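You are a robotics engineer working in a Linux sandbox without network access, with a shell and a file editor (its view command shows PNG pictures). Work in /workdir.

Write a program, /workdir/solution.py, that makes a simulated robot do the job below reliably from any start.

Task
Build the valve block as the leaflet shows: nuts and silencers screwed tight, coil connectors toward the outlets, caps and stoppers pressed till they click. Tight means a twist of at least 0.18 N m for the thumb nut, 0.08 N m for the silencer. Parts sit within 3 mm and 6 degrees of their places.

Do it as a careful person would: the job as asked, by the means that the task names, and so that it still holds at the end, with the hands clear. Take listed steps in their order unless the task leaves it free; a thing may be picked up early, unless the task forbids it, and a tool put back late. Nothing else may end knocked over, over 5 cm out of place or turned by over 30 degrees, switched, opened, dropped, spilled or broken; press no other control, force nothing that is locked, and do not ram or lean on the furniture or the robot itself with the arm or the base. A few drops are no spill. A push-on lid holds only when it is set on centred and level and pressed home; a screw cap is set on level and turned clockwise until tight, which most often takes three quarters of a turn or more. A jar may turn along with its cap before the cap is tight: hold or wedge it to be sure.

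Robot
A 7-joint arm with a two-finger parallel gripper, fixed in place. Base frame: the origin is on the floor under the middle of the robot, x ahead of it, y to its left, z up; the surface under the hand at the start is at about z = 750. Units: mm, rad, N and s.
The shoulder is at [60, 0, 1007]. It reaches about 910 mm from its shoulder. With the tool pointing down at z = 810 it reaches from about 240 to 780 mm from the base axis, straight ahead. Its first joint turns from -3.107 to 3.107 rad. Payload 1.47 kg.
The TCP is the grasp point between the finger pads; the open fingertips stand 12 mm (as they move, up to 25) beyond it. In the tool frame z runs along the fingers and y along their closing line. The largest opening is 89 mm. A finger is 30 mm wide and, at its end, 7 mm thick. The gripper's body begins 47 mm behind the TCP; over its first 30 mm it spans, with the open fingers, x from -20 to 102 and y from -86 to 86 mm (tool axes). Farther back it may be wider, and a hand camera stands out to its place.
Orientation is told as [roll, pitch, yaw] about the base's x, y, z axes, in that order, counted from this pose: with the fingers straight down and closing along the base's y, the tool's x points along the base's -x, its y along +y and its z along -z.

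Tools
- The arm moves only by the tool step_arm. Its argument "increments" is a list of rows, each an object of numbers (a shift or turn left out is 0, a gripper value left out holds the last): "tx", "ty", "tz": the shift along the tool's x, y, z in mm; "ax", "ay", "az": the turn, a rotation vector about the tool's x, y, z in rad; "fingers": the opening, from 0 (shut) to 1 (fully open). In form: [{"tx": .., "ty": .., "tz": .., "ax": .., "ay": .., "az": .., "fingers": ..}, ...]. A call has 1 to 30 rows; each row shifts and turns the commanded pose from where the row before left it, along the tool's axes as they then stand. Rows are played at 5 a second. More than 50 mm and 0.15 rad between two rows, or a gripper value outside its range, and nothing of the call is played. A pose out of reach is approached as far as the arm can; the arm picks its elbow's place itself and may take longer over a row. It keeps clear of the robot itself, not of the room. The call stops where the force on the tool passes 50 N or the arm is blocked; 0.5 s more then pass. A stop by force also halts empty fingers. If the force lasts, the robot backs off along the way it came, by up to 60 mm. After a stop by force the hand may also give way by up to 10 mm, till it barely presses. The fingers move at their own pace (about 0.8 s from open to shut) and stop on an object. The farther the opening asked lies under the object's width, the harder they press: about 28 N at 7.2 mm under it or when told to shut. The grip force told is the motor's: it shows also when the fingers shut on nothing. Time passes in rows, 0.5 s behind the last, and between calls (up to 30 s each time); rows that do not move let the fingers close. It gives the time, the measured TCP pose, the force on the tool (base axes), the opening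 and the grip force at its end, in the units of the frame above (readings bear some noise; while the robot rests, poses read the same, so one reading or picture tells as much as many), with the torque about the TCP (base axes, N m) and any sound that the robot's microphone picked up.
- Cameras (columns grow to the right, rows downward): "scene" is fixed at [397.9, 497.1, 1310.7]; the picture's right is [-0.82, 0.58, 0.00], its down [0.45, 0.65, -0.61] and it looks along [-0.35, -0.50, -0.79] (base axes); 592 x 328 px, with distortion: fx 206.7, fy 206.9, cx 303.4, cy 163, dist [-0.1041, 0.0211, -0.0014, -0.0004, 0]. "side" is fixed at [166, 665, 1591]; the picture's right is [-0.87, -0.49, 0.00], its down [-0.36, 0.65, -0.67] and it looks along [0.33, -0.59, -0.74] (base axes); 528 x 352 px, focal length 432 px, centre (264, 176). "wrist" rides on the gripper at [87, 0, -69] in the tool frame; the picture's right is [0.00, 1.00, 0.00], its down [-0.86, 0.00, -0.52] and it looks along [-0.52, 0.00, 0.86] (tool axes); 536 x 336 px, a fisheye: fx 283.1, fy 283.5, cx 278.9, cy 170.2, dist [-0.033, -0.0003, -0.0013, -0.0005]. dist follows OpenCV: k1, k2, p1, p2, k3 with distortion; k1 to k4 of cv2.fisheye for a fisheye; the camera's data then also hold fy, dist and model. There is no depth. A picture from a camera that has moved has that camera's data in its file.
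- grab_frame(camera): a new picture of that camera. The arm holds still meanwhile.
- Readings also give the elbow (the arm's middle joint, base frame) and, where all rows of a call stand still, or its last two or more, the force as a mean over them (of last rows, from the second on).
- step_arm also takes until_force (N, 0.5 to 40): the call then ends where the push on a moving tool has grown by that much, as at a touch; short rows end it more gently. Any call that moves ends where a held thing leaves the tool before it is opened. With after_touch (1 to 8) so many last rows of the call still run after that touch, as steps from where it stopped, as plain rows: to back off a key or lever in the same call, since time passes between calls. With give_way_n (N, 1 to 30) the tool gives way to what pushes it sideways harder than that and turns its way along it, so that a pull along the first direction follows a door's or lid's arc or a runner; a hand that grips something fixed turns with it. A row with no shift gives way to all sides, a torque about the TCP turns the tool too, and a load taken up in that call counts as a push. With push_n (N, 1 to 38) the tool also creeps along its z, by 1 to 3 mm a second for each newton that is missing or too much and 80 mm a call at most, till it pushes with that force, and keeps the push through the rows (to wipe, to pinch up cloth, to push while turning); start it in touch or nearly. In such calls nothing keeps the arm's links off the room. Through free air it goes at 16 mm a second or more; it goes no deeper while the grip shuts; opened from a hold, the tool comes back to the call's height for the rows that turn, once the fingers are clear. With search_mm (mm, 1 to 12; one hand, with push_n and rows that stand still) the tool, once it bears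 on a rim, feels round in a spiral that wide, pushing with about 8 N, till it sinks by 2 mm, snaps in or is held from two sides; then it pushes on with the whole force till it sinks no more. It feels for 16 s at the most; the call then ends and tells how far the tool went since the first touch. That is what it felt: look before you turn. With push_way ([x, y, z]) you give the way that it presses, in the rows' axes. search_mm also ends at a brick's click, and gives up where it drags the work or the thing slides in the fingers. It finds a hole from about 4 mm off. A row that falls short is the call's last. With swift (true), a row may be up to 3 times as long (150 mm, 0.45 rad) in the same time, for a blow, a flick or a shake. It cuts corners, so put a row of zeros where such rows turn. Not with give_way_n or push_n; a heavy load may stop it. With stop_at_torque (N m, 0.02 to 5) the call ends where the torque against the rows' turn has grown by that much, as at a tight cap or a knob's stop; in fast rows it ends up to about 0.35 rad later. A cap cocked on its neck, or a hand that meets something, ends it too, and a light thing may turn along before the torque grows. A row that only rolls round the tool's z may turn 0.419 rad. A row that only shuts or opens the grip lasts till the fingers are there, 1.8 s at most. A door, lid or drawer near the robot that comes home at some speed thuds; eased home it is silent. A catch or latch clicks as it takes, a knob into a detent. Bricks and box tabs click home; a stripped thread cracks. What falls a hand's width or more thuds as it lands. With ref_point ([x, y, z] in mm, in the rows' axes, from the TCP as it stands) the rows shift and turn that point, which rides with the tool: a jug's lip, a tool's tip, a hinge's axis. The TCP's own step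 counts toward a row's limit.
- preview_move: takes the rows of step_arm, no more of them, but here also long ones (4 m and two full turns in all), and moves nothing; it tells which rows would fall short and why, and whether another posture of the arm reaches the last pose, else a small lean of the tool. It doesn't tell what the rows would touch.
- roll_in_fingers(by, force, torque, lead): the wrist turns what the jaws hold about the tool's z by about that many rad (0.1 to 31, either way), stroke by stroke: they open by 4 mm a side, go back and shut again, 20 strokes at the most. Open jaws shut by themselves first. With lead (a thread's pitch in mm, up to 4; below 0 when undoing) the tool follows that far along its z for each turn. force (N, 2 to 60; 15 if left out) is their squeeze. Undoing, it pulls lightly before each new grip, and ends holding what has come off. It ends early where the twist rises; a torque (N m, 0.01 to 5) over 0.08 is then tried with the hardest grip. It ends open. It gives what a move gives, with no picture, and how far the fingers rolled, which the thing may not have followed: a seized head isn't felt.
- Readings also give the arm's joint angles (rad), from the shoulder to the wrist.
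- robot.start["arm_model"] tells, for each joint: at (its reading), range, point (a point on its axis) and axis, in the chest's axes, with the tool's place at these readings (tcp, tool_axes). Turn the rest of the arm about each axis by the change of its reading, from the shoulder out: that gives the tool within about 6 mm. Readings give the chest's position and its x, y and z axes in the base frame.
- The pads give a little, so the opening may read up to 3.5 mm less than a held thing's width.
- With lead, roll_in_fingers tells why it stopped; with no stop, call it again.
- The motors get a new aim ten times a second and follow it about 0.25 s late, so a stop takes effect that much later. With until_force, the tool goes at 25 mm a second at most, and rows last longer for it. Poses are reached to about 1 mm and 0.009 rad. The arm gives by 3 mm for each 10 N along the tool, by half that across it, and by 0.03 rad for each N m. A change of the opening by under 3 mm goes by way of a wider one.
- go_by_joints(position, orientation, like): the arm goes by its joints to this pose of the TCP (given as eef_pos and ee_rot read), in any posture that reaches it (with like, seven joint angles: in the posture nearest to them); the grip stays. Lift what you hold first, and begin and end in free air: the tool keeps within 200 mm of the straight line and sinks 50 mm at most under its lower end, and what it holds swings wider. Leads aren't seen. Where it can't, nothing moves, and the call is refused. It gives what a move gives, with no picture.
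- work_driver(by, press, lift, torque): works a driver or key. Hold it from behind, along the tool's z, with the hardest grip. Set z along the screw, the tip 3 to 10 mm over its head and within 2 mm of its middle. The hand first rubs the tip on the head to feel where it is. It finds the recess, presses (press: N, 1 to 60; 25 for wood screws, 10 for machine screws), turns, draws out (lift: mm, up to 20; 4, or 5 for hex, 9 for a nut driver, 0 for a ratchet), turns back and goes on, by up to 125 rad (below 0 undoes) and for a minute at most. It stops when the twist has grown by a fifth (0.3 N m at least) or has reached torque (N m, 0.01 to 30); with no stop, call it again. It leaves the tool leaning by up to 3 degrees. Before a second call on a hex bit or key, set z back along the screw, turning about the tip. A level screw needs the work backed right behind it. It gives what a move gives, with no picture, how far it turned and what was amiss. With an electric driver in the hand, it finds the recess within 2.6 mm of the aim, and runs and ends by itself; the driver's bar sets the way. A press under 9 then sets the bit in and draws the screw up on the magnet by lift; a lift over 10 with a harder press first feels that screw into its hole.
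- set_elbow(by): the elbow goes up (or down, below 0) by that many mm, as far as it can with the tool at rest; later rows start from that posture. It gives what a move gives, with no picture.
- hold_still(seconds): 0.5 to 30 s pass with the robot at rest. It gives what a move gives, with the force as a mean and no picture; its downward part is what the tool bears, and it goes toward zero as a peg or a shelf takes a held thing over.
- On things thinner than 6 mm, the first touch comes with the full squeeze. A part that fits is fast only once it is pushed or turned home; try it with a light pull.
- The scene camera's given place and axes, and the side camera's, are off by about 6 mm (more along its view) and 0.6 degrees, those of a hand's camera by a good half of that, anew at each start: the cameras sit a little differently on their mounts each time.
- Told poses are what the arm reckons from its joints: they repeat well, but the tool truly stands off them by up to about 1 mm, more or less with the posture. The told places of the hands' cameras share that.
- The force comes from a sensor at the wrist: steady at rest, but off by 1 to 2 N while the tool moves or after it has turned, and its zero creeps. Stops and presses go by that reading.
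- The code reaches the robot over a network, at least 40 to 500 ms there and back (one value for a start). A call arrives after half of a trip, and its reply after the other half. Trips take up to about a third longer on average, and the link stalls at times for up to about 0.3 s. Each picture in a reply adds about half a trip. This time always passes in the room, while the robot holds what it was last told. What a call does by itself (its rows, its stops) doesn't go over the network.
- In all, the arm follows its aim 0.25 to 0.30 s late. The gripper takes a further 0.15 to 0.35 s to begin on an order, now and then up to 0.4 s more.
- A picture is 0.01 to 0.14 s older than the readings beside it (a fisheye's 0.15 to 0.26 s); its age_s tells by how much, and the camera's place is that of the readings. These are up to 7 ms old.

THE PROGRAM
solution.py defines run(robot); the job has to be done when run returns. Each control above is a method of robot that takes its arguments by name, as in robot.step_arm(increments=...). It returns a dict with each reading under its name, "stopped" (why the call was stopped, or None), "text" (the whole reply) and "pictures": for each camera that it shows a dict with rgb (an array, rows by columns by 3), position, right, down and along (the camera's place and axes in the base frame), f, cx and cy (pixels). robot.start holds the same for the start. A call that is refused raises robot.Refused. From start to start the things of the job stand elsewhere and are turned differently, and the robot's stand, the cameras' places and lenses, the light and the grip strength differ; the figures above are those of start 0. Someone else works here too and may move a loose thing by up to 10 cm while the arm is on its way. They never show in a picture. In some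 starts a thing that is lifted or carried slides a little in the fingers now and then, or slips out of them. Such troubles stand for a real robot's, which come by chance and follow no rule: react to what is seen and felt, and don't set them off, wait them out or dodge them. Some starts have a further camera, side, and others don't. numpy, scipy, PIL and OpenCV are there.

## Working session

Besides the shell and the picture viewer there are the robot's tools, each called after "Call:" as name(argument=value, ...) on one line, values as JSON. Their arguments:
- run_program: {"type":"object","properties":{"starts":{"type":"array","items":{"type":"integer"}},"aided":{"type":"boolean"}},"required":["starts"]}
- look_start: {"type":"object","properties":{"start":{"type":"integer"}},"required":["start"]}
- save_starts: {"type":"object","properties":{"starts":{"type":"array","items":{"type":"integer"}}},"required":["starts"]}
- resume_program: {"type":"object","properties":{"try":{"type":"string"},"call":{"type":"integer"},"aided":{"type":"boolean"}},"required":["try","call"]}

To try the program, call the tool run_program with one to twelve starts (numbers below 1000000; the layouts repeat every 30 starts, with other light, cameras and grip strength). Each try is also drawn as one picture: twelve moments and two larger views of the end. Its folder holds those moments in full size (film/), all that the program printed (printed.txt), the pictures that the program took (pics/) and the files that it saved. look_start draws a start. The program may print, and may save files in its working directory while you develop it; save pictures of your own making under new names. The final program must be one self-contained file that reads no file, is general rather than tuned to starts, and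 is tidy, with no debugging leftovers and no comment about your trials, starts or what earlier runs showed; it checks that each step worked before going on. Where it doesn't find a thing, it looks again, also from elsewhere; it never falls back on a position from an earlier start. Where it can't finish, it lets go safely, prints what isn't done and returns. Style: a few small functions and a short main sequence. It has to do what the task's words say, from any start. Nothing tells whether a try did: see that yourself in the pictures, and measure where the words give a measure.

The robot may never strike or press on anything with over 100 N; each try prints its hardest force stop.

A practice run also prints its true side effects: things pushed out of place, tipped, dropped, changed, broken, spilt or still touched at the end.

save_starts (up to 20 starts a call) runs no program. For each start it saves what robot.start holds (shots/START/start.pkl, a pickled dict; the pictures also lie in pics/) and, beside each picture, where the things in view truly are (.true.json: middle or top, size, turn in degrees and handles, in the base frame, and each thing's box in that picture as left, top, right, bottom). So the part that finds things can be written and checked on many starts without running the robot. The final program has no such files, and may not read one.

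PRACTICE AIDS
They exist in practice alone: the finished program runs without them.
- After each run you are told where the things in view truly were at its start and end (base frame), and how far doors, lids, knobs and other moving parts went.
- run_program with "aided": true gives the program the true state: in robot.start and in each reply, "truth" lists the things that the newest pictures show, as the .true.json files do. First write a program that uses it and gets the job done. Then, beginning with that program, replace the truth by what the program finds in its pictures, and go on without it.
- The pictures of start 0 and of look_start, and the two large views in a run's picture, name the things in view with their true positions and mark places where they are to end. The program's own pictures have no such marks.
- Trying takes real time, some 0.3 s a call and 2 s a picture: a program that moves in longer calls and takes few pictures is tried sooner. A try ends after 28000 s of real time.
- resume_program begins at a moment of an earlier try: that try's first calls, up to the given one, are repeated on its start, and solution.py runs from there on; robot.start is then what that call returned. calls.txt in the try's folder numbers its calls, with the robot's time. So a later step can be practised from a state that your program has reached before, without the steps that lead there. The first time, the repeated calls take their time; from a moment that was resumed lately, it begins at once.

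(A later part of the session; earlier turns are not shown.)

```bash
cd /workdir && cat src/c_parts.py src/d_arm.py
```

```text
# ---------------------------------------------------------------- finding the parts

class Relief:
    """The height of the solids' tops over a patch of the table."""

    def __init__(self, solids, middle, reach, cell):
        self.cell, self.corner = cell, np.asarray(middle)[:2] - reach
        count = np.broadcast_to(np.ceil(2 * np.asarray(reach) / cell).astype(int) + 1, 2)
        self.heights = np.full(count, TABLE, np.float32)
        for s in solids:
            box_reach = (abs(s.pose[:3, :3]) @ s.half)[:2]
            low, high = (np.clip((s.pose[:2, 3] + k * box_reach - self.corner) / cell + 1 + k, 0, count).astype(int)
                         for k in (-1, 1))
            if s.paint != MAT and (high > low).all():
                cells = grid(range(low[0], high[0]), range(low[1], high[1]), [0])[:, :, 0] * cell
                window = self.heights[low[0]:high[0], low[1]:high[1]]
                np.maximum(window, 1200 - cast([s], cells + [*self.corner, 1200], -UP)[0], out=window)
        self.widened = {}

    def under(self, points, margin=0):
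        """The greatest height within the margin of each point; the least, if the margin is below 0."""
        if margin not in self.widened:
            size = 2 * round(abs(margin) / self.cell) + 1
            disc = cv2.getStructuringElement(cv2.MORPH_ELLIPSE, (size, size))
            self.widened[margin] = (cv2.dilate if margin > 0 else cv2.erode)(self.heights, disc)
        row, column = (np.clip((points[..., i] - self.corner[i]) / self.cell + 0.5, 0, self.heights.shape[i] - 1)
                       .astype(np.int32) for i in (0, 1))
        return self.widened[margin][row, column]


Model = namedtuple("Model", "points normals paints tangents ways shown")


@cache
def model(kind, step):
    """Surface points then edge points of a part, and which of them show from each way of looking."""
    faces, normals = gathered(skin, kind.solids, step)
    paints = np.concatenate([np.full(len(skin(s, step)[0]), s.paint) for s in kind.solids])
    edges, tangents = gathered(outline, kind.solids, step)
    rise = spread(np.pi / 2, 0.06) if kind.round else np.arcsin(spread(1, 0.005))
    about = np.arange(len(rise)) * (0 if kind.round else 2.39996)
    ways = np.stack([np.cos(rise) * np.cos(about), np.cos(rise) * np.sin(about), np.sin(rise)], 1)
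    starts = np.concatenate([faces + 0.05 * unit(normals), edges * (1 + 0.3 / np.abs(edges).max(1, keepdims=True))])
    shown = cast(kind.solids, starts + 0.05 * ways[:, None], ways[:, None])[0] > 1000
    shown[:, :len(faces)] |= ((ways @ unit(normals).T < 0.15) & shown[:, :len(faces)].any(0)) & (not kind.round)
    keep = shown.any(0)
    face = keep[:len(faces)]
    return Model(np.float32(np.concatenate([faces, edges])[keep].T), np.float32(normals[face].T), paints[face],
                 np.float32(tangents[keep[len(faces):]].T), ways.T, np.float32(shown[:, keep]))


class Glimpse:
    """A square cut from a picture around a place, to judge poses of a part there."""

    def __init__(self, picture, place, reach, solids):
        camera = picture.camera
        way = place - camera[:3, 3]
        camera = frame(camera[:3, 3], turn(swing(camera[:3, 2], unit(way))) @ camera[:3, :3])
        self.inverse, self.focal = np.linalg.inv(camera), float(np.clip(1.3 * np.linalg.norm(way), 250, 330))
        self.scale = self.focal / np.linalg.norm(way)
        self.half = int(reach * self.scale)
        span = np.arange(-self.half, self.half + 1) / self.focal
        rays = grid(span, span, [1])[:, :, 0].swapaxes(0, 1)
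        colours, depth, known = picture.look(put(camera, rays), solids)
        self.depth = np.float32(depth / np.linalg.norm(rays, axis=-1))
        self.evidence, self.edges, self.maps = evidence(blur(colours, 0.6), known), self.edge_map(colours), {}

    @staticmethod
    def edge_map(colours):
        """Edge strength, near 1 on any clear edge, times the cosine and sine of twice its direction."""
        dx, dy = (cv2.Sobel(blur(colours, 0.7), -1, k, 1 - k) / 8 for k in (1, 0))
        double = np.stack([(dx * dx - dy * dy).sum(-1), (2 * dx * dy).sum(-1)], -1)
        strength = np.linalg.norm(double, axis=-1)
        return double / (cv2.dilate(strength, np.ones((3, 3))) + 25)[..., None]

    def judge(self, kind, step, poses):
        """For each pose: the evidence for it, and the most that it could have had."""
        m = model(kind, step)
        if (kind, step) not in self.maps:
            sigma, paints = 0.25 * step * self.scale, np.unique(m.paints)
            self.maps[kind, step] = (np.vstack([blur(self.evidence(p), sigma) for p in paints]),
                                     np.float32(np.searchsorted(paints, m.paints) * len(self.depth)),
                                     blur(self.edges, sigma))
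        atlas, offsets, edges = self.maps[kind, step]
        local = np.float32(self.inverse @ poses)
        axes, place = local[:, :3, :3], local[:, :3, 3:]
        if kind.round:
            side = unit(np.cross(place[..., 0], axes[..., 2]))
            axes = np.stack([np.cross(side, axes[..., 2]), side, axes[..., 2]], -1)
        eye, count = -unit((axes * place).sum(1)), len(offsets)
        q = axes @ m.points + place
        x, y = (q[:, i] * (self.focal / q[:, 2]) + self.half for i in (0, 1))
        shown = m.shown[(eye @ m.ways).argmax(1)] * np.clip(pick(self.depth, x, y) - q[:, 2] + 3, 0, 1)
        area = np.maximum(eye @ m.normals, 0) * shown[:, :count]
        tx, ty = (axes[:, i] @ m.tangents for i in (0, 1))
        length = np.sqrt(tx * tx + ty * ty) + np.float32(1e-6)
        edge = pick(edges, x[:, count:], y[:, count:])
        edge = (edge[..., 0] * (ty * ty - tx * tx) - edge[..., 1] * 2 * tx * ty) / length
        score = (area * pick(atlas, x[:, :count], y[:, :count] + offsets)).sum(1)
        score += EDGE_WORTH * (shown[:, count:] * (edge - 0.1 * length)).sum(1)
        return np.stack([score, area.sum(1) + 0.4 * EDGE_WORTH * (shown[:, count:] * length).sum(1)])


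EDGE_WORTH = 5.0
COARSE, FINE = 5.0, 2.5


def nudged(poses, steps, size):
    """Poses shifted by steps[..., :3] and turned about their middles by steps[..., 3:] / size."""
    turns = turn(steps[..., 3:].reshape(-1, 3) / size).reshape(steps.shape[:-1] + (3, 3))
    return frame(poses[..., :3, 3] + steps[..., :3], turns @ poses[..., :3, :3])


def climb(judge, poses, size, strides, free=np.ones(6), tries=24):
    """Improves each pose by random search with shrinking strides; the best comes first."""
    for stride in strides:
        steps = RNG.normal(size=(len(poses), tries // 2, 6)) * stride * free
        steps = np.concatenate([steps, -steps], 1)
        scores = judge(nudged(poses[:, None], steps, size).reshape(-1, 4, 4)).reshape(-1, tries)
        best = np.take_along_axis(steps, np.argsort(-scores)[:, :tries // 4, None], 1)
        poses = nudged(poses, np.average(best, 1, np.arange(tries // 4, 0, -1)), size)
    scores = judge(poses)
    return poses[np.argsort(-scores)], scores.max()


def distinct(kind, poses, scores, count):
    """The best poses that differ from each other."""
    marks, chosen = put(poses, [[0, 0, 15], [0, 0, -15]] if kind.round else [[-15, 0, 0], [15, 0, 0]]), []
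    marks = marks.reshape(-1, 6)
    if not kind.round:
        marks = np.c_[marks, 10 * abs(poses[:, :3, 2])]
    while len(chosen) < count and scores.max() > -np.inf:
        chosen.append(scores.argmax())
        scores = np.where(np.linalg.norm(marks - marks[chosen[-1]], axis=1) < 9, -np.inf, scores)
    return poses[chosen]


class Finder:
    """Fits parts to the pictures that show a place."""

    def __init__(self, pictures, place, solids, reach=62, solid_ground=True):
        useful = [p for p in pictures if p.covers(p.project(place), 8)]
        useful.sort(key=lambda p: np.linalg.norm(p.camera[:3, 3] - place) + 400 * hidden(p, place, solids))
        self.place, self.glimpses = place, [Glimpse(p, place, reach, solids) for p in useful[:5]]
        self.ground = Relief(solids if solid_ground else [], place, 80, 1.5)

    def judge(self, kind, step):
        def scores(poses):
            points = put(poses, model(kind, COARSE).points.T[::4])
            sunk = np.clip(self.ground.under(points, -3) - points[..., 2] - 1.5, 0, 3).mean(1)
            seen = sum(g.judge(kind, step, poses)[0] for g in self.glimpses) / max(len(self.glimpses), 1)
            return seen - 30 * kind.size * sunk
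        return scores

    def rate(self, kind, pose):
        """Per picture: the evidence for the pose, and the most that it could have had."""
        return np.array([g.judge(kind, FINE, pose[None])[:, 0] for g in self.glimpses]).reshape(-1, 2)

    def guess(self, kind, count=1600):
        """The likeliest rough poses, out of random ones at rest and askew, and the best one's score."""
        middles = [s.pose[:3, 3] for s in kind.solids if s.paint in (kind.paint, BRASS) and s.round == kind.round]
        stances = RNG.choice(len(kind.stances), count, p=(0.4, 0.4, 0.2))
        axes = turn(np.outer(RNG.uniform(-np.pi, np.pi, count), UP)) @ turn([kind.stances[i][0] for i in stances])
        axes[count // 2:] = Rotation.random(count - count // 2, RNG).as_matrix()
        places = self.place - (axes @ RNG.choice(middles, count)[..., None])[..., 0] + RNG.normal(size=(count, 3)) * 4
        resting = self.ground.under(self.place) + np.array([kind.stances[i][1] for i in stances])
        places[:count // 2, 2] = resting[:count // 2]
        poses, judge = frame(places, axes), self.judge(kind, COARSE)
        return climb(judge, distinct(kind, poses, judge(poses), 8), 0.7 * kind.size, (4, 3, 2.5, 2, 1.5, 1), tries=16)

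    def settle(self, kind, poses):
        """The part, from rough poses; it is taken to rest flat unless the pictures say otherwise."""
        size, coarse, fine = 0.7 * kind.size, self.judge(kind, COARSE), self.judge(kind, FINE)
        poses = np.concatenate([poses, poses[0] @ frame(axes=QUARTERS)])
        poses, _ = climb(fine, distinct(kind, poses, coarse(poses), 3), size, (1.5, 1.2, 1, 0.8), tries=16)
        poses, askew = climb(fine, poses[:1], size, np.geomspace(1, 0.25, 7))
        stance, flat = nearest_stance(kind, poses[0])
        floor = self.ground.under(flat[:3, 3])
        resting = abs(floor + kind.stances[stance][1] - flat[2, 3]) < 4
        flat[2, 3] = floor + kind.stances[stance][1] if resting else flat[2, 3]
        flat, score = climb(fine, flat[None], size, np.geomspace(1, 0.2, 6), np.array([1, 1, not resting, 0, 0, 1]), 16)
        points = put(poses[0], kind.points)
        propped = not resting or (self.ground.under(points, 3) > np.maximum(points[:, 2] - 1.5, floor + 1)).any()
        if score < askew - (0.06 if propped else 0.25) * abs(askew):
            flat, stance, score = poses, None, askew
        rates = self.rate(kind, flat[0]).sum(0)
        return Part(kind, flat[0], stance, score, rates[0] / (rates[1] + 200))


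def hidden(picture, place, solids):
    """The share of a small ball around the place that the picture cannot show."""
    points = (place + 9 * np.r_[np.eye(3), -np.eye(3)[:2]])[None]
    return 1 - picture.sees(points, picture.look(points, solids)[1], 5).mean()


def nearest_stance(kind, pose):
    """The way of resting on a table that is nearest to a pose, and the pose turned into it."""
    up, options = pose[2, :3], []
    for index, (tilt, _, _) in enumerate(kind.stances):
        rest_up = turn(tilt)[2]
        if kind.round:
            options.append((index, np.r_[unit(up[:2]) * np.hypot(*rest_up[:2]), rest_up[2]]))
        else:
            options += [(index, rest_up), (index, rest_up * [1, -1, -1])]
    index, rest_up = max(options, key=lambda option: option[1] @ up)
    axes = pose[:3, :3] @ turn(swing(rest_up, up))
    return index, frame(pose[:3, 3], axes if kind.round or axes[2, 2] > -0.5 else axes * [1, -1, -1])


def seeds(pictures, solids, middle, reach):
    """Places where the pictures agree on the paint of some part that is not yet known, likeliest first."""
    relief = Relief(solids, middle, np.add(reach, 10), CELL)
    cells = grid(*[c + spread(r, CELL) for c, r in zip(middle[:2], np.broadcast_to(reach, 2))], [0])[:, :, 0]
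    floor = np.minimum(relief.under(cells), TABLE + 45)
    paints, found = sorted({kind.paint for kind in KINDS}), []
    for lift in (10, 22):
        points, votes, voters = cells + (floor + lift)[..., None] * UP, dict.fromkeys(paints, 0), 0.7
        for picture in pictures:
            colours, depth, known = picture.look(points, solids)
            sees, tell = picture.sees(points, depth) & (known != ANY), evidence(colours, known)
            voters = voters + sees
            votes = {paint: votes[paint] + sees * tell(paint) for paint in paints}
        for paint in paints:
            share = blur(np.float32(votes[paint] / voters), 1.5 if paint in (BLUE, BLACK) else 0.7)
            peaks = (share > 0.12) & (share == cv2.dilate(share, np.ones((7, 7))))
            found += [(vote, paint, place) for vote, place in zip(share[peaks], points[peaks])]
    return sorted(found, key=lambda seed: -seed[0])


RIVALS = [(CARTRIDGE, SILENCER, CAP), (NUT, BLACK_COIL), (STOPPER,), (BLUE_COIL,)]


def solids_of(parts):
    return [s for part in parts for s in moved(part.kind.solids, part.pose)]


def discover(pictures, solids, middle, reach):
    """The parts in an area that are not among the known solids."""
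    parts, tried = [], []
    for vote, paint, place in seeds(pictures, solids, middle, reach):
        kinds = next(group for group in RIVALS if paint in [kind.paint for kind in group])
        if any(np.linalg.norm(put(p.pose, p.kind.points) - place, axis=1).min() < 9 for p in parts if p.kind in kinds):
            continue
        if any(group is kinds and np.linalg.norm(place - other) < 11 for group, other in tried):
            continue
        tried.append((kinds, place))
        finder = Finder(pictures, place, solids + solids_of(parts))
        guesses = [(kind, *finder.guess(kind)) for kind in kinds]
        best = max(score for _, _, score in guesses)
        fits = [finder.settle(kind, poses) for kind, poses, score in guesses if score > max(0.75 * best, 25)]
        part = max(fits, key=lambda p: p.score, default=None)
        log('seed', round(vote, 2), paint, place, [(k.name, int(s)) for k, _, s in guesses], [(p.kind.name, int(p.score), round(p.quality, 2)) for p in fits])  #DEV
        if part and part.quality > 0.22:
            parts.append(part)
    return parts


# ---------------------------------------------------------------- the arm

DOWN = np.diag([-1.0, 1.0, -1.0])
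SHOULDER = np.array([60.0, 0.0, 1007.0])
FULL_OPENING = 88.8


def hand_axes(yaw, pitch=0.0):
    """Tool axes; a pitch above 0 lifts the camera's side."""
    return turn([0, 0, yaw]) @ turn([0, pitch, 0]) @ DOWN


def bearing(places):
    return np.arctan2(places[..., 1], places[..., 0] - SHOULDER[0])


def wrist(poses):
    return poses[..., :3, 3] - 247 * poses[..., :3, 2]


def twist(poses):
    """The tool's turn about the vertical, apart from its lean."""
    axes = poses[..., :3, :3] @ DOWN
    return np.arctan2(axes[..., 1, 0] - axes[..., 0, 1], axes[..., 0, 0] + axes[..., 1, 1])


def winding(poses):
    """About the angle that the last joint takes."""
    return wrap(bearing(wrist(poses)) - twist(poses) - np.pi)


def stretch(poses):
    """The span of upper arm and forearm that a pose needs; they are 649 mm long together."""
    way = SHOULDER - wrist(poses)
    along = (way * poses[..., :3, 2]).sum(-1)
    return np.hypot(along, np.sqrt((way * way).sum(-1) - along ** 2) - 76)


def strain(poses):
    """What it costs to use a pose: nothing in the middle of the arm's range, infinity beyond it."""
    span, wound, radius = stretch(poses), abs(winding(poses)), np.linalg.norm((wrist(poses) - SHOULDER)[..., :2], axis=-1)
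    cost = 0.4 * np.maximum(span - 615, 0) + 12 * np.maximum(wound - 2.4, 0) + 0.1 * np.maximum(330 - radius, 0)
    return np.where((span < 644) & (wound < 2.97) & (radius > 240) & (poses[..., 2, 2] < -0.45), cost, np.inf)


def drawn_in(poses, limit):
    """Poses moved toward the robot till they need no more than that stretch."""
    for _ in range(4):
        poses = frame(unit((SHOULDER - wrist(poses)) * [1, 1, 0]) * np.maximum(stretch(poses) - limit, 0)[..., None]) @ poses
    return poses


def effort(start, poses):
    """About how many rows the way to each pose takes."""
    turned = bearing(wrist(poses)) - winding(poses) - bearing(wrist(start)) + winding(start)
    leaned = np.linalg.norm(poses[..., :3, 2] - start[:3, 2], axis=-1)
    return np.maximum(apart(start, poses) / 45, np.hypot(turned, leaned) / 0.14)


@cache
def hand_points(opening):
    """Points on the fingers, and on the rest of the hand, in the tool frame."""
    solids = hand_solids(opening)
    body = np.concatenate([gathered(outline, solids[4:], 14)[0], gathered(skin, solids[4:], 16)[0]])
    corners = [put(s.pose, grid(*[(-1, 1)] * 3).reshape(-1, 3) * s.half) for s in solids[:4]]
    return np.float32(np.concatenate([gathered(outline, solids[:4], 7)[0], *corners])), np.float32(body)


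def room(poses, points, relief, margin):
    """How high the lowest of the points stands over the relief, for each pose."""
    placed = put(np.float32(poses), points)
    return (placed[..., 2] - relief.under(placed, margin)).min(-1)


class Arm:
    """The robot, with the pose that it was last told to take (aim) and the one that it reads (pose)."""

    def __init__(self, robot):
        self.robot, self.clicked = robot, False
        self.note(robot.start)
        self.aim = self.pose

    def note(self, reading):
        self.reading, self.opening = reading, reading["grip_width"]
        self.clicked |= any(sound in str(reading.get("heard")) for sound in ("snap", "click"))
        self.pose = frame(reading["eef_pos"], Rotation.from_euler("xyz", reading["ee_rot"]).as_matrix() @ DOWN)
        trace(self, reading)  #DEV

    def rows(self, path):
        steps = np.linalg.inv([self.aim, *path[:-1]]) @ np.array(path)
        values = np.c_[steps[:, :3, 3], Rotation.from_matrix(steps[:, :3, :3]).as_rotvec()]
        return [dict(zip(("tx", "ty", "tz", "ax", "ay", "az"), row)) for row in values.tolist()]

    def follow(self, poses, stride=48, opening=None, **options):
        """Plays straight lines through the poses; tells whether it came to their end."""
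        path = [self.aim]
        for pose in poses:
            start = path[-1]
            count = int(max(apart(start, pose) / stride, angle_between(start, pose) / 0.147)) + 1
            path += list(between(start, pose, np.arange(1, count + 1)[:, None] / count))
        rows = self.rows(path[1:])
        if opening is not None:
            rows[0]["fingers"] = opening / FULL_OPENING
        for first in range(0, len(rows), 30):
            self.note(self.robot.step_arm(increments=rows[first:first + 30], **options))
            done = not self.reading["stopped"] and not any(key.startswith("out of reach") for key in self.reading)
            if not done:
                break
        arrived = done and apart(path[-1], self.pose) < 2 and angle_between(path[-1], self.pose) < 0.015
        self.aim = between(path[-1], self.pose, 0.35) if arrived else self.pose
        return done

    def shift(self, way, stride=48, **options):
        return self.follow([frame(way) @ self.aim], stride, **options)

    def feel(self, way, force=3.5, stride=2.5):
        """Moves gently and tells whether it touched something."""
        return not self.shift(way, stride, until_force=force)

    def search(self, force=8, width=4):
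        """Feels for a hole with what it holds."""
        self.note(self.robot.step_arm(increments=[{"tz": 0.0}] * 5, push_n=force, search_mm=width))
        self.aim = self.pose

    def roll(self, **options):
        self.note(self.robot.roll_in_fingers(**options))
        self.aim = self.pose
        return self.reading["stopped"] or ""

    def grip(self, opening):
        self.note(self.robot.step_arm(increments=[{"fingers": float(opening / FULL_OPENING)}]))

    def picture(self):
        shot = self.robot.grab_frame(camera="wrist")
        keep(self, shot)  #DEV
        return Picture(shot["pictures"]["wrist"], self.pose, self.opening)

    def route(self, start, goal, wound, relief, body):
        """Poses from start to goal that keep the body's points above the relief and the wrist in its range."""
        ends = np.array([start, goal])
        windings = np.array([wound + wrap(winding(start) - wound), winding(goal)])
        yaws = bearing(wrist(ends)) - windings - np.pi
        leans = Rotation.from_matrix(ends[:, :3, :3] @ DOWN @ turn(np.outer(-yaws, UP))).as_rotvec()
        count = int(max(apart(start, goal) / 40, np.hypot(yaws[1] - yaws[0], np.linalg.norm(leans[1] - leans[0])) / 0.135))
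        shares = np.linspace([1, 0], [0, 1], count + 2)
        poses = frame(shares @ ends[:, :3, 3], turn(shares @ leans) @ turn(np.outer(shares @ yaws, UP)) @ DOWN)
        lowest = put(poses, body)[..., 2].min(-1)
        clear = np.minimum(room(poses, body, relief, 20) - 12, lowest - TABLE - (75 if apart(start, goal) > 100 else 0))
        needed, index = poses[:, 2, 3] + np.maximum(-clear, 0), np.arange(len(poses))
        poses[:, 2, 3] = (needed - 20 * np.maximum(abs(index[:, None] - index) - 1, 0)).max(1)
        poses = drawn_in(poses, 643)
        return [poses[0]] * bool(clear[0] < 0) + list(poses) + [poses[-1], goal, goal]

    def in_reach(self, path):
        verdict = self.robot.preview_move(increments=self.rows(path[::-(len(path) // 30 + 1)][::-1]))
        if "every row is in reach" not in verdict: log('preview', len(path), verdict[:330].replace('\n', ' '))  #DEV
        return "every row is in reach" in verdict

    def travel(self, goal, solids, load=(), opening=None, then=()):
        """Goes to a pose over everything, if it and the poses that are to follow are in reach."""
        relief = Relief(solids, (550, 0), (550, 900), 5)
        body = np.concatenate([*hand_points(round(max(self.opening, opening or 0))), np.reshape(load, (-1, 3))])
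        wound = self.reading["joint angles"][6]
        for attempt in range(2):
            path = self.route(self.aim, goal, wound, relief, body)
            if attempt == 1:
                hub = frame([520, 0.4 * (goal[1, 3] + self.aim[1, 3]), 950], hand_axes(np.pi))
                turned = [frame(hub[:3, 3], turn([0, 0, bearing(hub[:3, 3]) - bearing(wrist(end))]) @ end[:3, :3])
                          for end in (self.aim, goal)]
                path = self.route(self.aim, turned[0], wound, relief, body)
                path += self.route(*turned, winding(turned[0]), relief, body)
                path += self.route(turned[1], goal, winding(turned[1]), relief, body)
            if self.in_reach(path + list(then)):
                if apart(path[0], self.aim) > 5 and opening is not None:
                    self.follow(path[:1])
                if not self.follow(path, opening=opening):
                    raise Trouble("the arm was held up on its way")
                return
            log('not in reach', attempt, goal[:3, 3], stretch(goal), winding(goal))  #DEV
        raise Trouble("a pose is out of reach")

    def go_home(self):
        """Goes by its joints to a high pose with the elbow up and the wrist in the middle of its range."""
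        home = frame([580, 0, 1080], hand_axes(np.pi, 0.3))
        angles = Rotation.from_matrix(home[:3, :3] @ DOWN).as_euler("xyz")
        self.note(self.robot.go_by_joints(position=home[:3, 3].tolist(), orientation=angles.tolist(),
                                          like=[0, 0.2, 0, 1.6, 0, 1.2, 0]))
        self.aim = self.pose
        self.follow([home, home])


def viewpoint(place, yaw, pitch, distance, aside=0.0):
    """The tool's pose that shows a place above the fingers; drawn back toward the robot if that is too far."""
    axes = hand_axes(yaw, pitch)
    return drawn_in(frame(place - axes @ (Picture.mount[:3, 3] + [-0.41 * distance, aside, 0.91 * distance]), axes), 622)
```

```bash
cd /workdir && cat src/e_scene.py src/f_grasp.py
```

```text
# ---------------------------------------------------------------- what stands where

class Scene:
    """What is known of the table, kept up to date through the arm's camera."""

    def __init__(self, arm):
        self.arm, self.fixed, self.loose, self.fitted = arm, list(GROUND), [], []
        self.block = self.coils = None

    def solids(self, but=None):
        return self.fixed + solids_of(p for p in self.loose + self.fitted if p is not but)

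    def tour(self, middle, shift=0.0):
        """Pictures of the whole table: two of the block, a far row and a near row."""
        row, pictures = np.array([-370, -125, 125, 370]) + shift, []
        stops = [(0, -20, -4.7, 0.15, 260)] + [(125 - abs(shift), y, -np.pi, 0.4, 265) for y in row]
        stops += [(0, 20, -1.57, 0.15, 260)] + [(-20 - abs(shift), y, -0.5, 0.15, 290) for y in row[::-1]]
        for x, y, yaw, pitch, distance in stops:
            place = np.array([middle[0] + x, middle[1] + y, TABLE + 20])
            with suppress(Trouble):
                self.arm.travel(viewpoint(place, bearing(place) + yaw, pitch, distance), self.solids(), opening=0)
                pictures.append(self.arm.picture())
        return pictures

    def survey(self, shift):
        """Finds the fixtures, the plate and the parts, and reads the leaflet."""
        self.fixed, self.loose = list(GROUND), []
        self.arm.grip(0)
        self.arm.go_home()
        pictures = [self.arm.picture()]
        rough = find_rectangle(is_grey(redness(pictures, TABLE + 32)), [(91, 286)], TABLE + 32)[0]
        pictures += self.tour(rough[:3, 3], shift)
        self.block = find_block(pictures)
        ahead, aside, _ = np.moveaxis(put(np.linalg.inv(self.block), PLAN), -1, 0)
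        grey = is_grey(redness(pictures, TABLE + 20)) & (ahead < 260) & (abs(aside) < 500)
        rack, rack_solids = find_slab(pictures, grey & (aside > 150), 180, 24)
        tray, tray_solids = find_slab(pictures, grey & (aside < -150), 200, 16)
        leaflet = find_leaflet(pictures, (redness(pictures, TABLE + 4) > 0.17) & (ahead > 150) & (abs(aside) < 380))
        self.loose = [find_plate(pictures)]
        self.fixed += (moved(BLOCK, self.block) + moved(rack_solids + RACK_HOLES, rack) + moved(tray_solids, tray)
                       + moved(LEAFLET, leaflet) + moved(REST, self.loose[0].pose))
        self.update(pictures, self.block[:3, 3] + [25, 0, 0], (270, 560))
        panel = drawn_coils(leaflet).mean(0) + 10 * leaflet[:3, 2]
        self.coils = read_coils(self.look(panel, 1) + pictures, leaflet)

    def look(self, place, count, earlier=(), but=None, distances=(185, 215, 260)):
        """New pictures of a place, from clear and differing directions, after the earlier ones."""
        poses = np.array([viewpoint(place, bearing(place) + yaw, pitch, distance, aside)
                          for yaw in spread(np.pi, 0.5) for pitch in (-0.15, 0.1, 0.4)
                          for distance in distances for aside in (-75, 0, 75)])
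        eyes, pictures = (poses @ Picture.mount)[:, :3, 3], list(earlier)
        ball = place + 8 * np.r_[np.eye(3), -np.eye(3)[:2]]
        rays = ball - eyes[:, None]
        blocked = (cast(self.solids(but), eyes[:, None], unit(rays))[0] < np.linalg.norm(rays, axis=-1) - 5).mean(1)
        seen = np.array([place - eye for eye in eyes])[:, None] @ (poses @ Picture.mount)[:, :3, :3]
        body = np.concatenate(hand_points(round(self.arm.opening)))
        cost = strain(poses) + 60 * blocked + 0.12 * np.linalg.norm(place - eyes, axis=1)
        cost += 200 * np.maximum(abs(seen[:, 0, 1] / seen[:, 0, 2] + 0.15) - 0.2, 0)
        cost[room(poses, body, Relief(self.solids(), place, 450, 5), 20) < 12] = np.inf
        for _ in range(count + 4):
            alike = sum(np.maximum(1 - np.linalg.norm(unit(eyes - place) - unit(p.camera[:3, 3] - place), axis=1) / 0.7, 0)
                        for p in pictures)
            choice = np.argmin(cost + effort(self.arm.aim, poses) + 60 * alike)
            if len(pictures) == len(earlier) + count or cost[choice] == np.inf:
                break
            cost[choice] = np.inf
            with suppress(Trouble):
                self.arm.travel(poses[choice], self.solids())
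                pictures.append(self.arm.picture())
        return pictures

    def update(self, pictures, middle, reach):
        """Drops the loose parts in an area that the pictures no longer show, and adds those that are new."""
        for part in list(self.loose):
            if part.kind is not PLATE and (abs(part.pose[:2, 3] - middle[:2]) < reach).all():
                score, most = Finder(pictures, part.pose[:3, 3], self.solids(part), 45).rate(part.kind, part.pose).sum(0)
                if score < 0.25 * most - 60:
                    log('gone', part.kind.name, part.pose[:3, 3], score, most)  #DEV
                    self.forget(part)
        self.loose += discover(pictures, self.solids(), middle, reach)

    def forget(self, part):
        self.loose = [other for other in self.loose if other is not part]

    def scan(self, place):
        """Looks round a place where something was lost or moved."""
        self.update(self.look(place, 4, distances=(300, 340)), place, 150)

    def refit(self, part, pictures):
        """Replaces a loose part by what the pictures show of it, if they still do."""
        self.forget(part)
        if part.kind is PLATE:
            again = find_plate(pictures)
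        else:
            finder = Finder(pictures, part.pose[:3, 3], self.solids())
            again = max((finder.settle(part.kind, poses) for poses in (part.pose[None], finder.guess(part.kind)[0])),
                        key=lambda fit: fit.score)
        log('refit', part.kind.name, again.pose[:3, 3], 'moved', again.pose[:3, 3] - part.pose[:3, 3], 'st', again.stance, 'q', again.quality, truly(again.pose[:3, 3]))  #DEV
        if again.quality < 0.22:
            raise Trouble(f"a {part.kind.name} is no longer where it was")
        self.loose.append(again)
        return again


# ---------------------------------------------------------------- choosing grasps
# A hold is the tool's pose in a part's frame. A rest is a part's pose on a floor at z = 0.

Holds = namedtuple("Holds", "width poses cost direct detour rest")
Grasp = namedtuple("Grasp", "cost pose hold width opening rest direct", defaults=[None] * 6)
GAPS = [(6, 4, 0), (4.5, 2, 6), (3, 1, 16), (2, 0, 35)]  # room beside the part, margin to other things, cost


def lean_cost(tools):
    lean = np.arccos(np.clip(-tools[..., 2, 2], -1, 1))
    return 12 * lean ** 2 + 50 * np.maximum(lean - 0.96, 0) + 30 * abs(tools[..., 2, 1])


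def pad_contacts(kind, jaws, pitch):
    """The width between the pads, the holds of one direction in which they meet the first solid, and their costs."""
    body, axes, step = kind.solids[0], jaws @ hand_axes(0, pitch), 1.5 if kind.round else 3
    across = gathered(outline, [body] if kind.round else kind.solids, 3)[0] @ jaws[:, 1]
    width, square = np.ptp(across), np.ptp(across) < kind.width + 1
    tip, half = fingertip(width), abs(body.half @ jaws) * [not kind.round, 0, 1] if square else np.array([6, 0, 6])
    touched = put(body.pose, grid(spread(half[0], 3), [0], spread(half[2], step)).reshape(-1, 3) @ jaws.T) @ axes
    shifts = grid(np.arange(-33, 34, step), [-(across.max() + across.min()) / 2],
                  tip + kind.tips + np.arange(-45, 30, step)).reshape(-1, 1, 3)
    x, _, z = np.moveaxis(touched + shifts, -1, 0)
    inside = np.clip(np.minimum(15 - abs(x), np.minimum(tip - 1.5 - z, z - tip + 30)) / 3, 0, 1)
    firm = inside.mean(1) * 2 * np.linalg.norm(half)
    aside = abs((inside * x).sum(1) / (inside.sum(1) + 1e-9)) + 0.3 * abs(x.mean(1))
    points = kind.points @ axes
    x, _, z = np.moveaxis(points[abs(points[:, 1] + shifts[0, 0, 1]) > width / 2 + 1] + shifts, -1, 0)
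    good = (firm > 2.5) & ~((abs(x) < 18) & (z < tip + 3)).any(1) & (points[:, 2].min() + shifts[:, 0, 2] > -35)
    cost = 120 / np.minimum(firm[good], 18) + 0.5 * aside[good] + (0 if square else 100 + 0.5 * width)
    return width, frame(-shifts[good, 0] @ axes.T, axes), cost


def hanging(tools, width):
    """How high above its rest a part has to be let go so that the hand stays off the floor."""
    upward = tools.reshape(-1, 4, 4)[0, 2, :3]
    fingers, body = ((points @ upward).min() + tools[..., 2, 3] for points in hand_points(round(width + 6)))
    return np.maximum(np.maximum(1.5 - fingers, 9 - body), 0)


@cache
def holds(kind):
    """For each direction of the hand on a part: its holds, which of them can fit it, and the best detour."""
    tables = []
    for jaws, pitch in product(kind.jaws, np.radians(np.arange(-180, 180, 10))):
        rests = [(frame(UP * height, turn(tilt)) @ symmetry, regrasps) for tilt, height, regrasps in kind.stances
                 for symmetry in kind.symmetries[::len(kind.symmetries) // 2]]
        rests = [(rest, regrasps) for rest, regrasps in rests
                 if abs(rest[2, :3] @ jaws[:, 1]) < 0.01 and rest[2, :3] @ jaws @ hand_axes(0, pitch)[:, 2] < -0.45]
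        width, poses, cost = pad_contacts(kind, jaws, pitch) if rests else (0, [], [])
        if not len(poses):
            continue
        detours, direct = [], np.zeros(len(poses), bool)
        for rest, regrasps in rests:
            tools, height = rest @ poses, rest[2, 3]
            drop = hanging(tools, width)
            detours.append((np.where(drop < 9, 50 + 90 * regrasps + 0.4 * height * drop + lean_cost(tools), np.inf), rest))
            if regrasps == 0 and tools[0, 2, 2] < -0.999 and width < kind.width + 1:
                aside = np.linalg.norm(tools[:, :2, 3], axis=1)
                direct = (tools[:, 2, 3] - height - fingertip(width) > kind.tips - 0.1) & (aside < (1 if kind in SCREWS else 10))
        tables.append(Holds(width, poses, cost, direct, *min(detours, key=lambda option: (option[0] + cost).min())))
    return tables


def alike_poses(part):
    """The poses that mean the same for a part; the first of a round part's has its y level."""
    pose = part.pose
    if part.kind.round:
        side = unit(np.cross(UP, pose[:3, 2]) + [0, 1e-6, 0])
        pose = frame(pose[:3, 3], np.c_[np.cross(side, pose[:3, 2]), side, pose[:3, 2]])
    return pose @ part.kind.symmetries


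def way_out(tool):
    """The direction between the fingers that is nearest to upward."""
    return unit(UP - tool[2, 1] * tool[:3, 1])


def likeness(poses, other):
    """From 1 for the same pose to 0 for quite another."""
    differ = np.linalg.norm(poses[..., :3, :3] - other[:3, :3], axis=(-1, -2)) / 0.5 + apart(poses, other) / 60
    return np.exp(-differ ** 2)


def clear_hold(pose, table, cost, relief, limit):
    """The cheapest hold of a table, under a limit, that the hand can get to: its cost, index and opening."""
    best = (limit, None, None)
    for gap, margin, tightness in GAPS:
        some = np.flatnonzero(cost + tightness < best[0])
        if not len(some):
            break
        fingers, body = hand_points(round(table.width + 2 * gap))
        tools = pose @ table.poses[some]
        ways = np.outer((0, 12, 30) if abs(tools[0, 2, 1]) > 0.03 else 0, way_out(tools[0]))
        clear = np.min([room(frame(way) @ tools, fingers, relief, margin) for way in ways], 0)
        total = np.where(clear > 1.2, cost[some] + tightness + 3 * np.maximum(4 - clear, 0), np.inf)
        first = tools[total.argmin()]
        total[room(first, body, relief, margin + 3) + tools[:, 2, 3] - first[2, 3] < 6] = np.inf
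        total += np.maximum(strain(tools), strain(raised(tools, 40)))
        if total.min() < best[0]:
            best = (total.min(), some[total.argmin()], table.width + 2 * gap)
    return best


def plan_grasp(part, slot, relief, start, failed=()):
    """The best grasp on a part: a direct one to fit it with, or one that leads to a better rest."""
    kind, tables, poses = part.kind, holds(part.kind), alike_poses(part)
    firsts = np.array([table.poses[table.cost.argmin()] for table in tables])
    tools = poses[:, None] @ firsts
    at_slot = strain(slot @ kind.symmetries[:, None] @ firsts).min(0) + (0 if part.stance == 0 else np.inf)
    costs = [t.cost + np.where(t.direct, np.minimum(t.detour, s), t.detour) for t, s in zip(tables, at_slot)]
    turning = lean_cost(tools) + 0.2 * effort(start, tools) + sum(50 * likeness(tools, other) for other in failed)
    bounds = turning + [cost.min() for cost in costs] + strain(frame(-20 * unit(tools[..., :3, 3] * [1, 1, 0])) @ tools)
    best = Grasp(np.inf)
    for i, j in zip(*np.unravel_index(bounds.argsort(None), bounds.shape)):
        if bounds[i, j] >= best.cost - 1:
            break
        table = tables[j]
        cost, index, opening = clear_hold(poses[i], table, costs[j] + turning[i, j], relief, best.cost)
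        if index is not None:
            direct = table.direct[index] and at_slot[j] < table.detour[index]
            best = Grasp(cost, poses[i], table.poses[index], table.width, opening, table.rest, direct)
    return best


def plan_rest(kind, grasp, slot, solids, start, failed=()):
    """The tool's pose that sets a held part on free mat so that it is easy to grasp next, and the part's pose."""
    relief = Relief(solids, (520, slot[1, 3]), (480, 800), 2)
    spots = grid(np.arange(350, 700, 20), slot[1, 3] + np.arange(-440, 441, 20), [TABLE]).reshape(-1, 1, 3)
    free = sum(relief.under(spots, margin) <= TABLE for margin in (24, 36, 48, 60))
    poses = frame(spots, turn(np.outer(spread(np.pi, 0.4), UP))) @ grasp.rest
    tools = raised(poses @ grasp.hold, hanging(grasp.rest @ grasp.hold, grasp.width))
    cost = strain(tools) + 0.3 * effort(start, tools) - 8 * free + sum(50 * likeness(tools, other) for other in failed)
    cost += 0.06 * abs(np.linalg.norm(spots[..., :2], axis=-1) - 530) + 0.01 * apart(poses, slot)
    options, (fingers, body) = [], hand_points(round(grasp.width + 10))
    for index in zip(*np.unravel_index(cost.argsort(None), cost.shape)):
        if cost[index] == np.inf or len(options) == 6:
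            break
        pose, tool = poses[index], tools[index]
        if (all(likeness(pose, option[2]) < 0.1 for option in options) and room(pose, kind.points, relief, 16) > -2
                and room(tool, fingers, relief, 8) > 0.5 and room(tool, body, relief, 8) > 7):
            options.append((cost[index] + plan_grasp(Part(kind, pose), slot, relief, tool, failed).cost, tool, pose))
    if not options:
        raise Trouble(f"there is no room to rest a {kind.name}")
    return min(options, key=lambda option: option[0])[1:]
```

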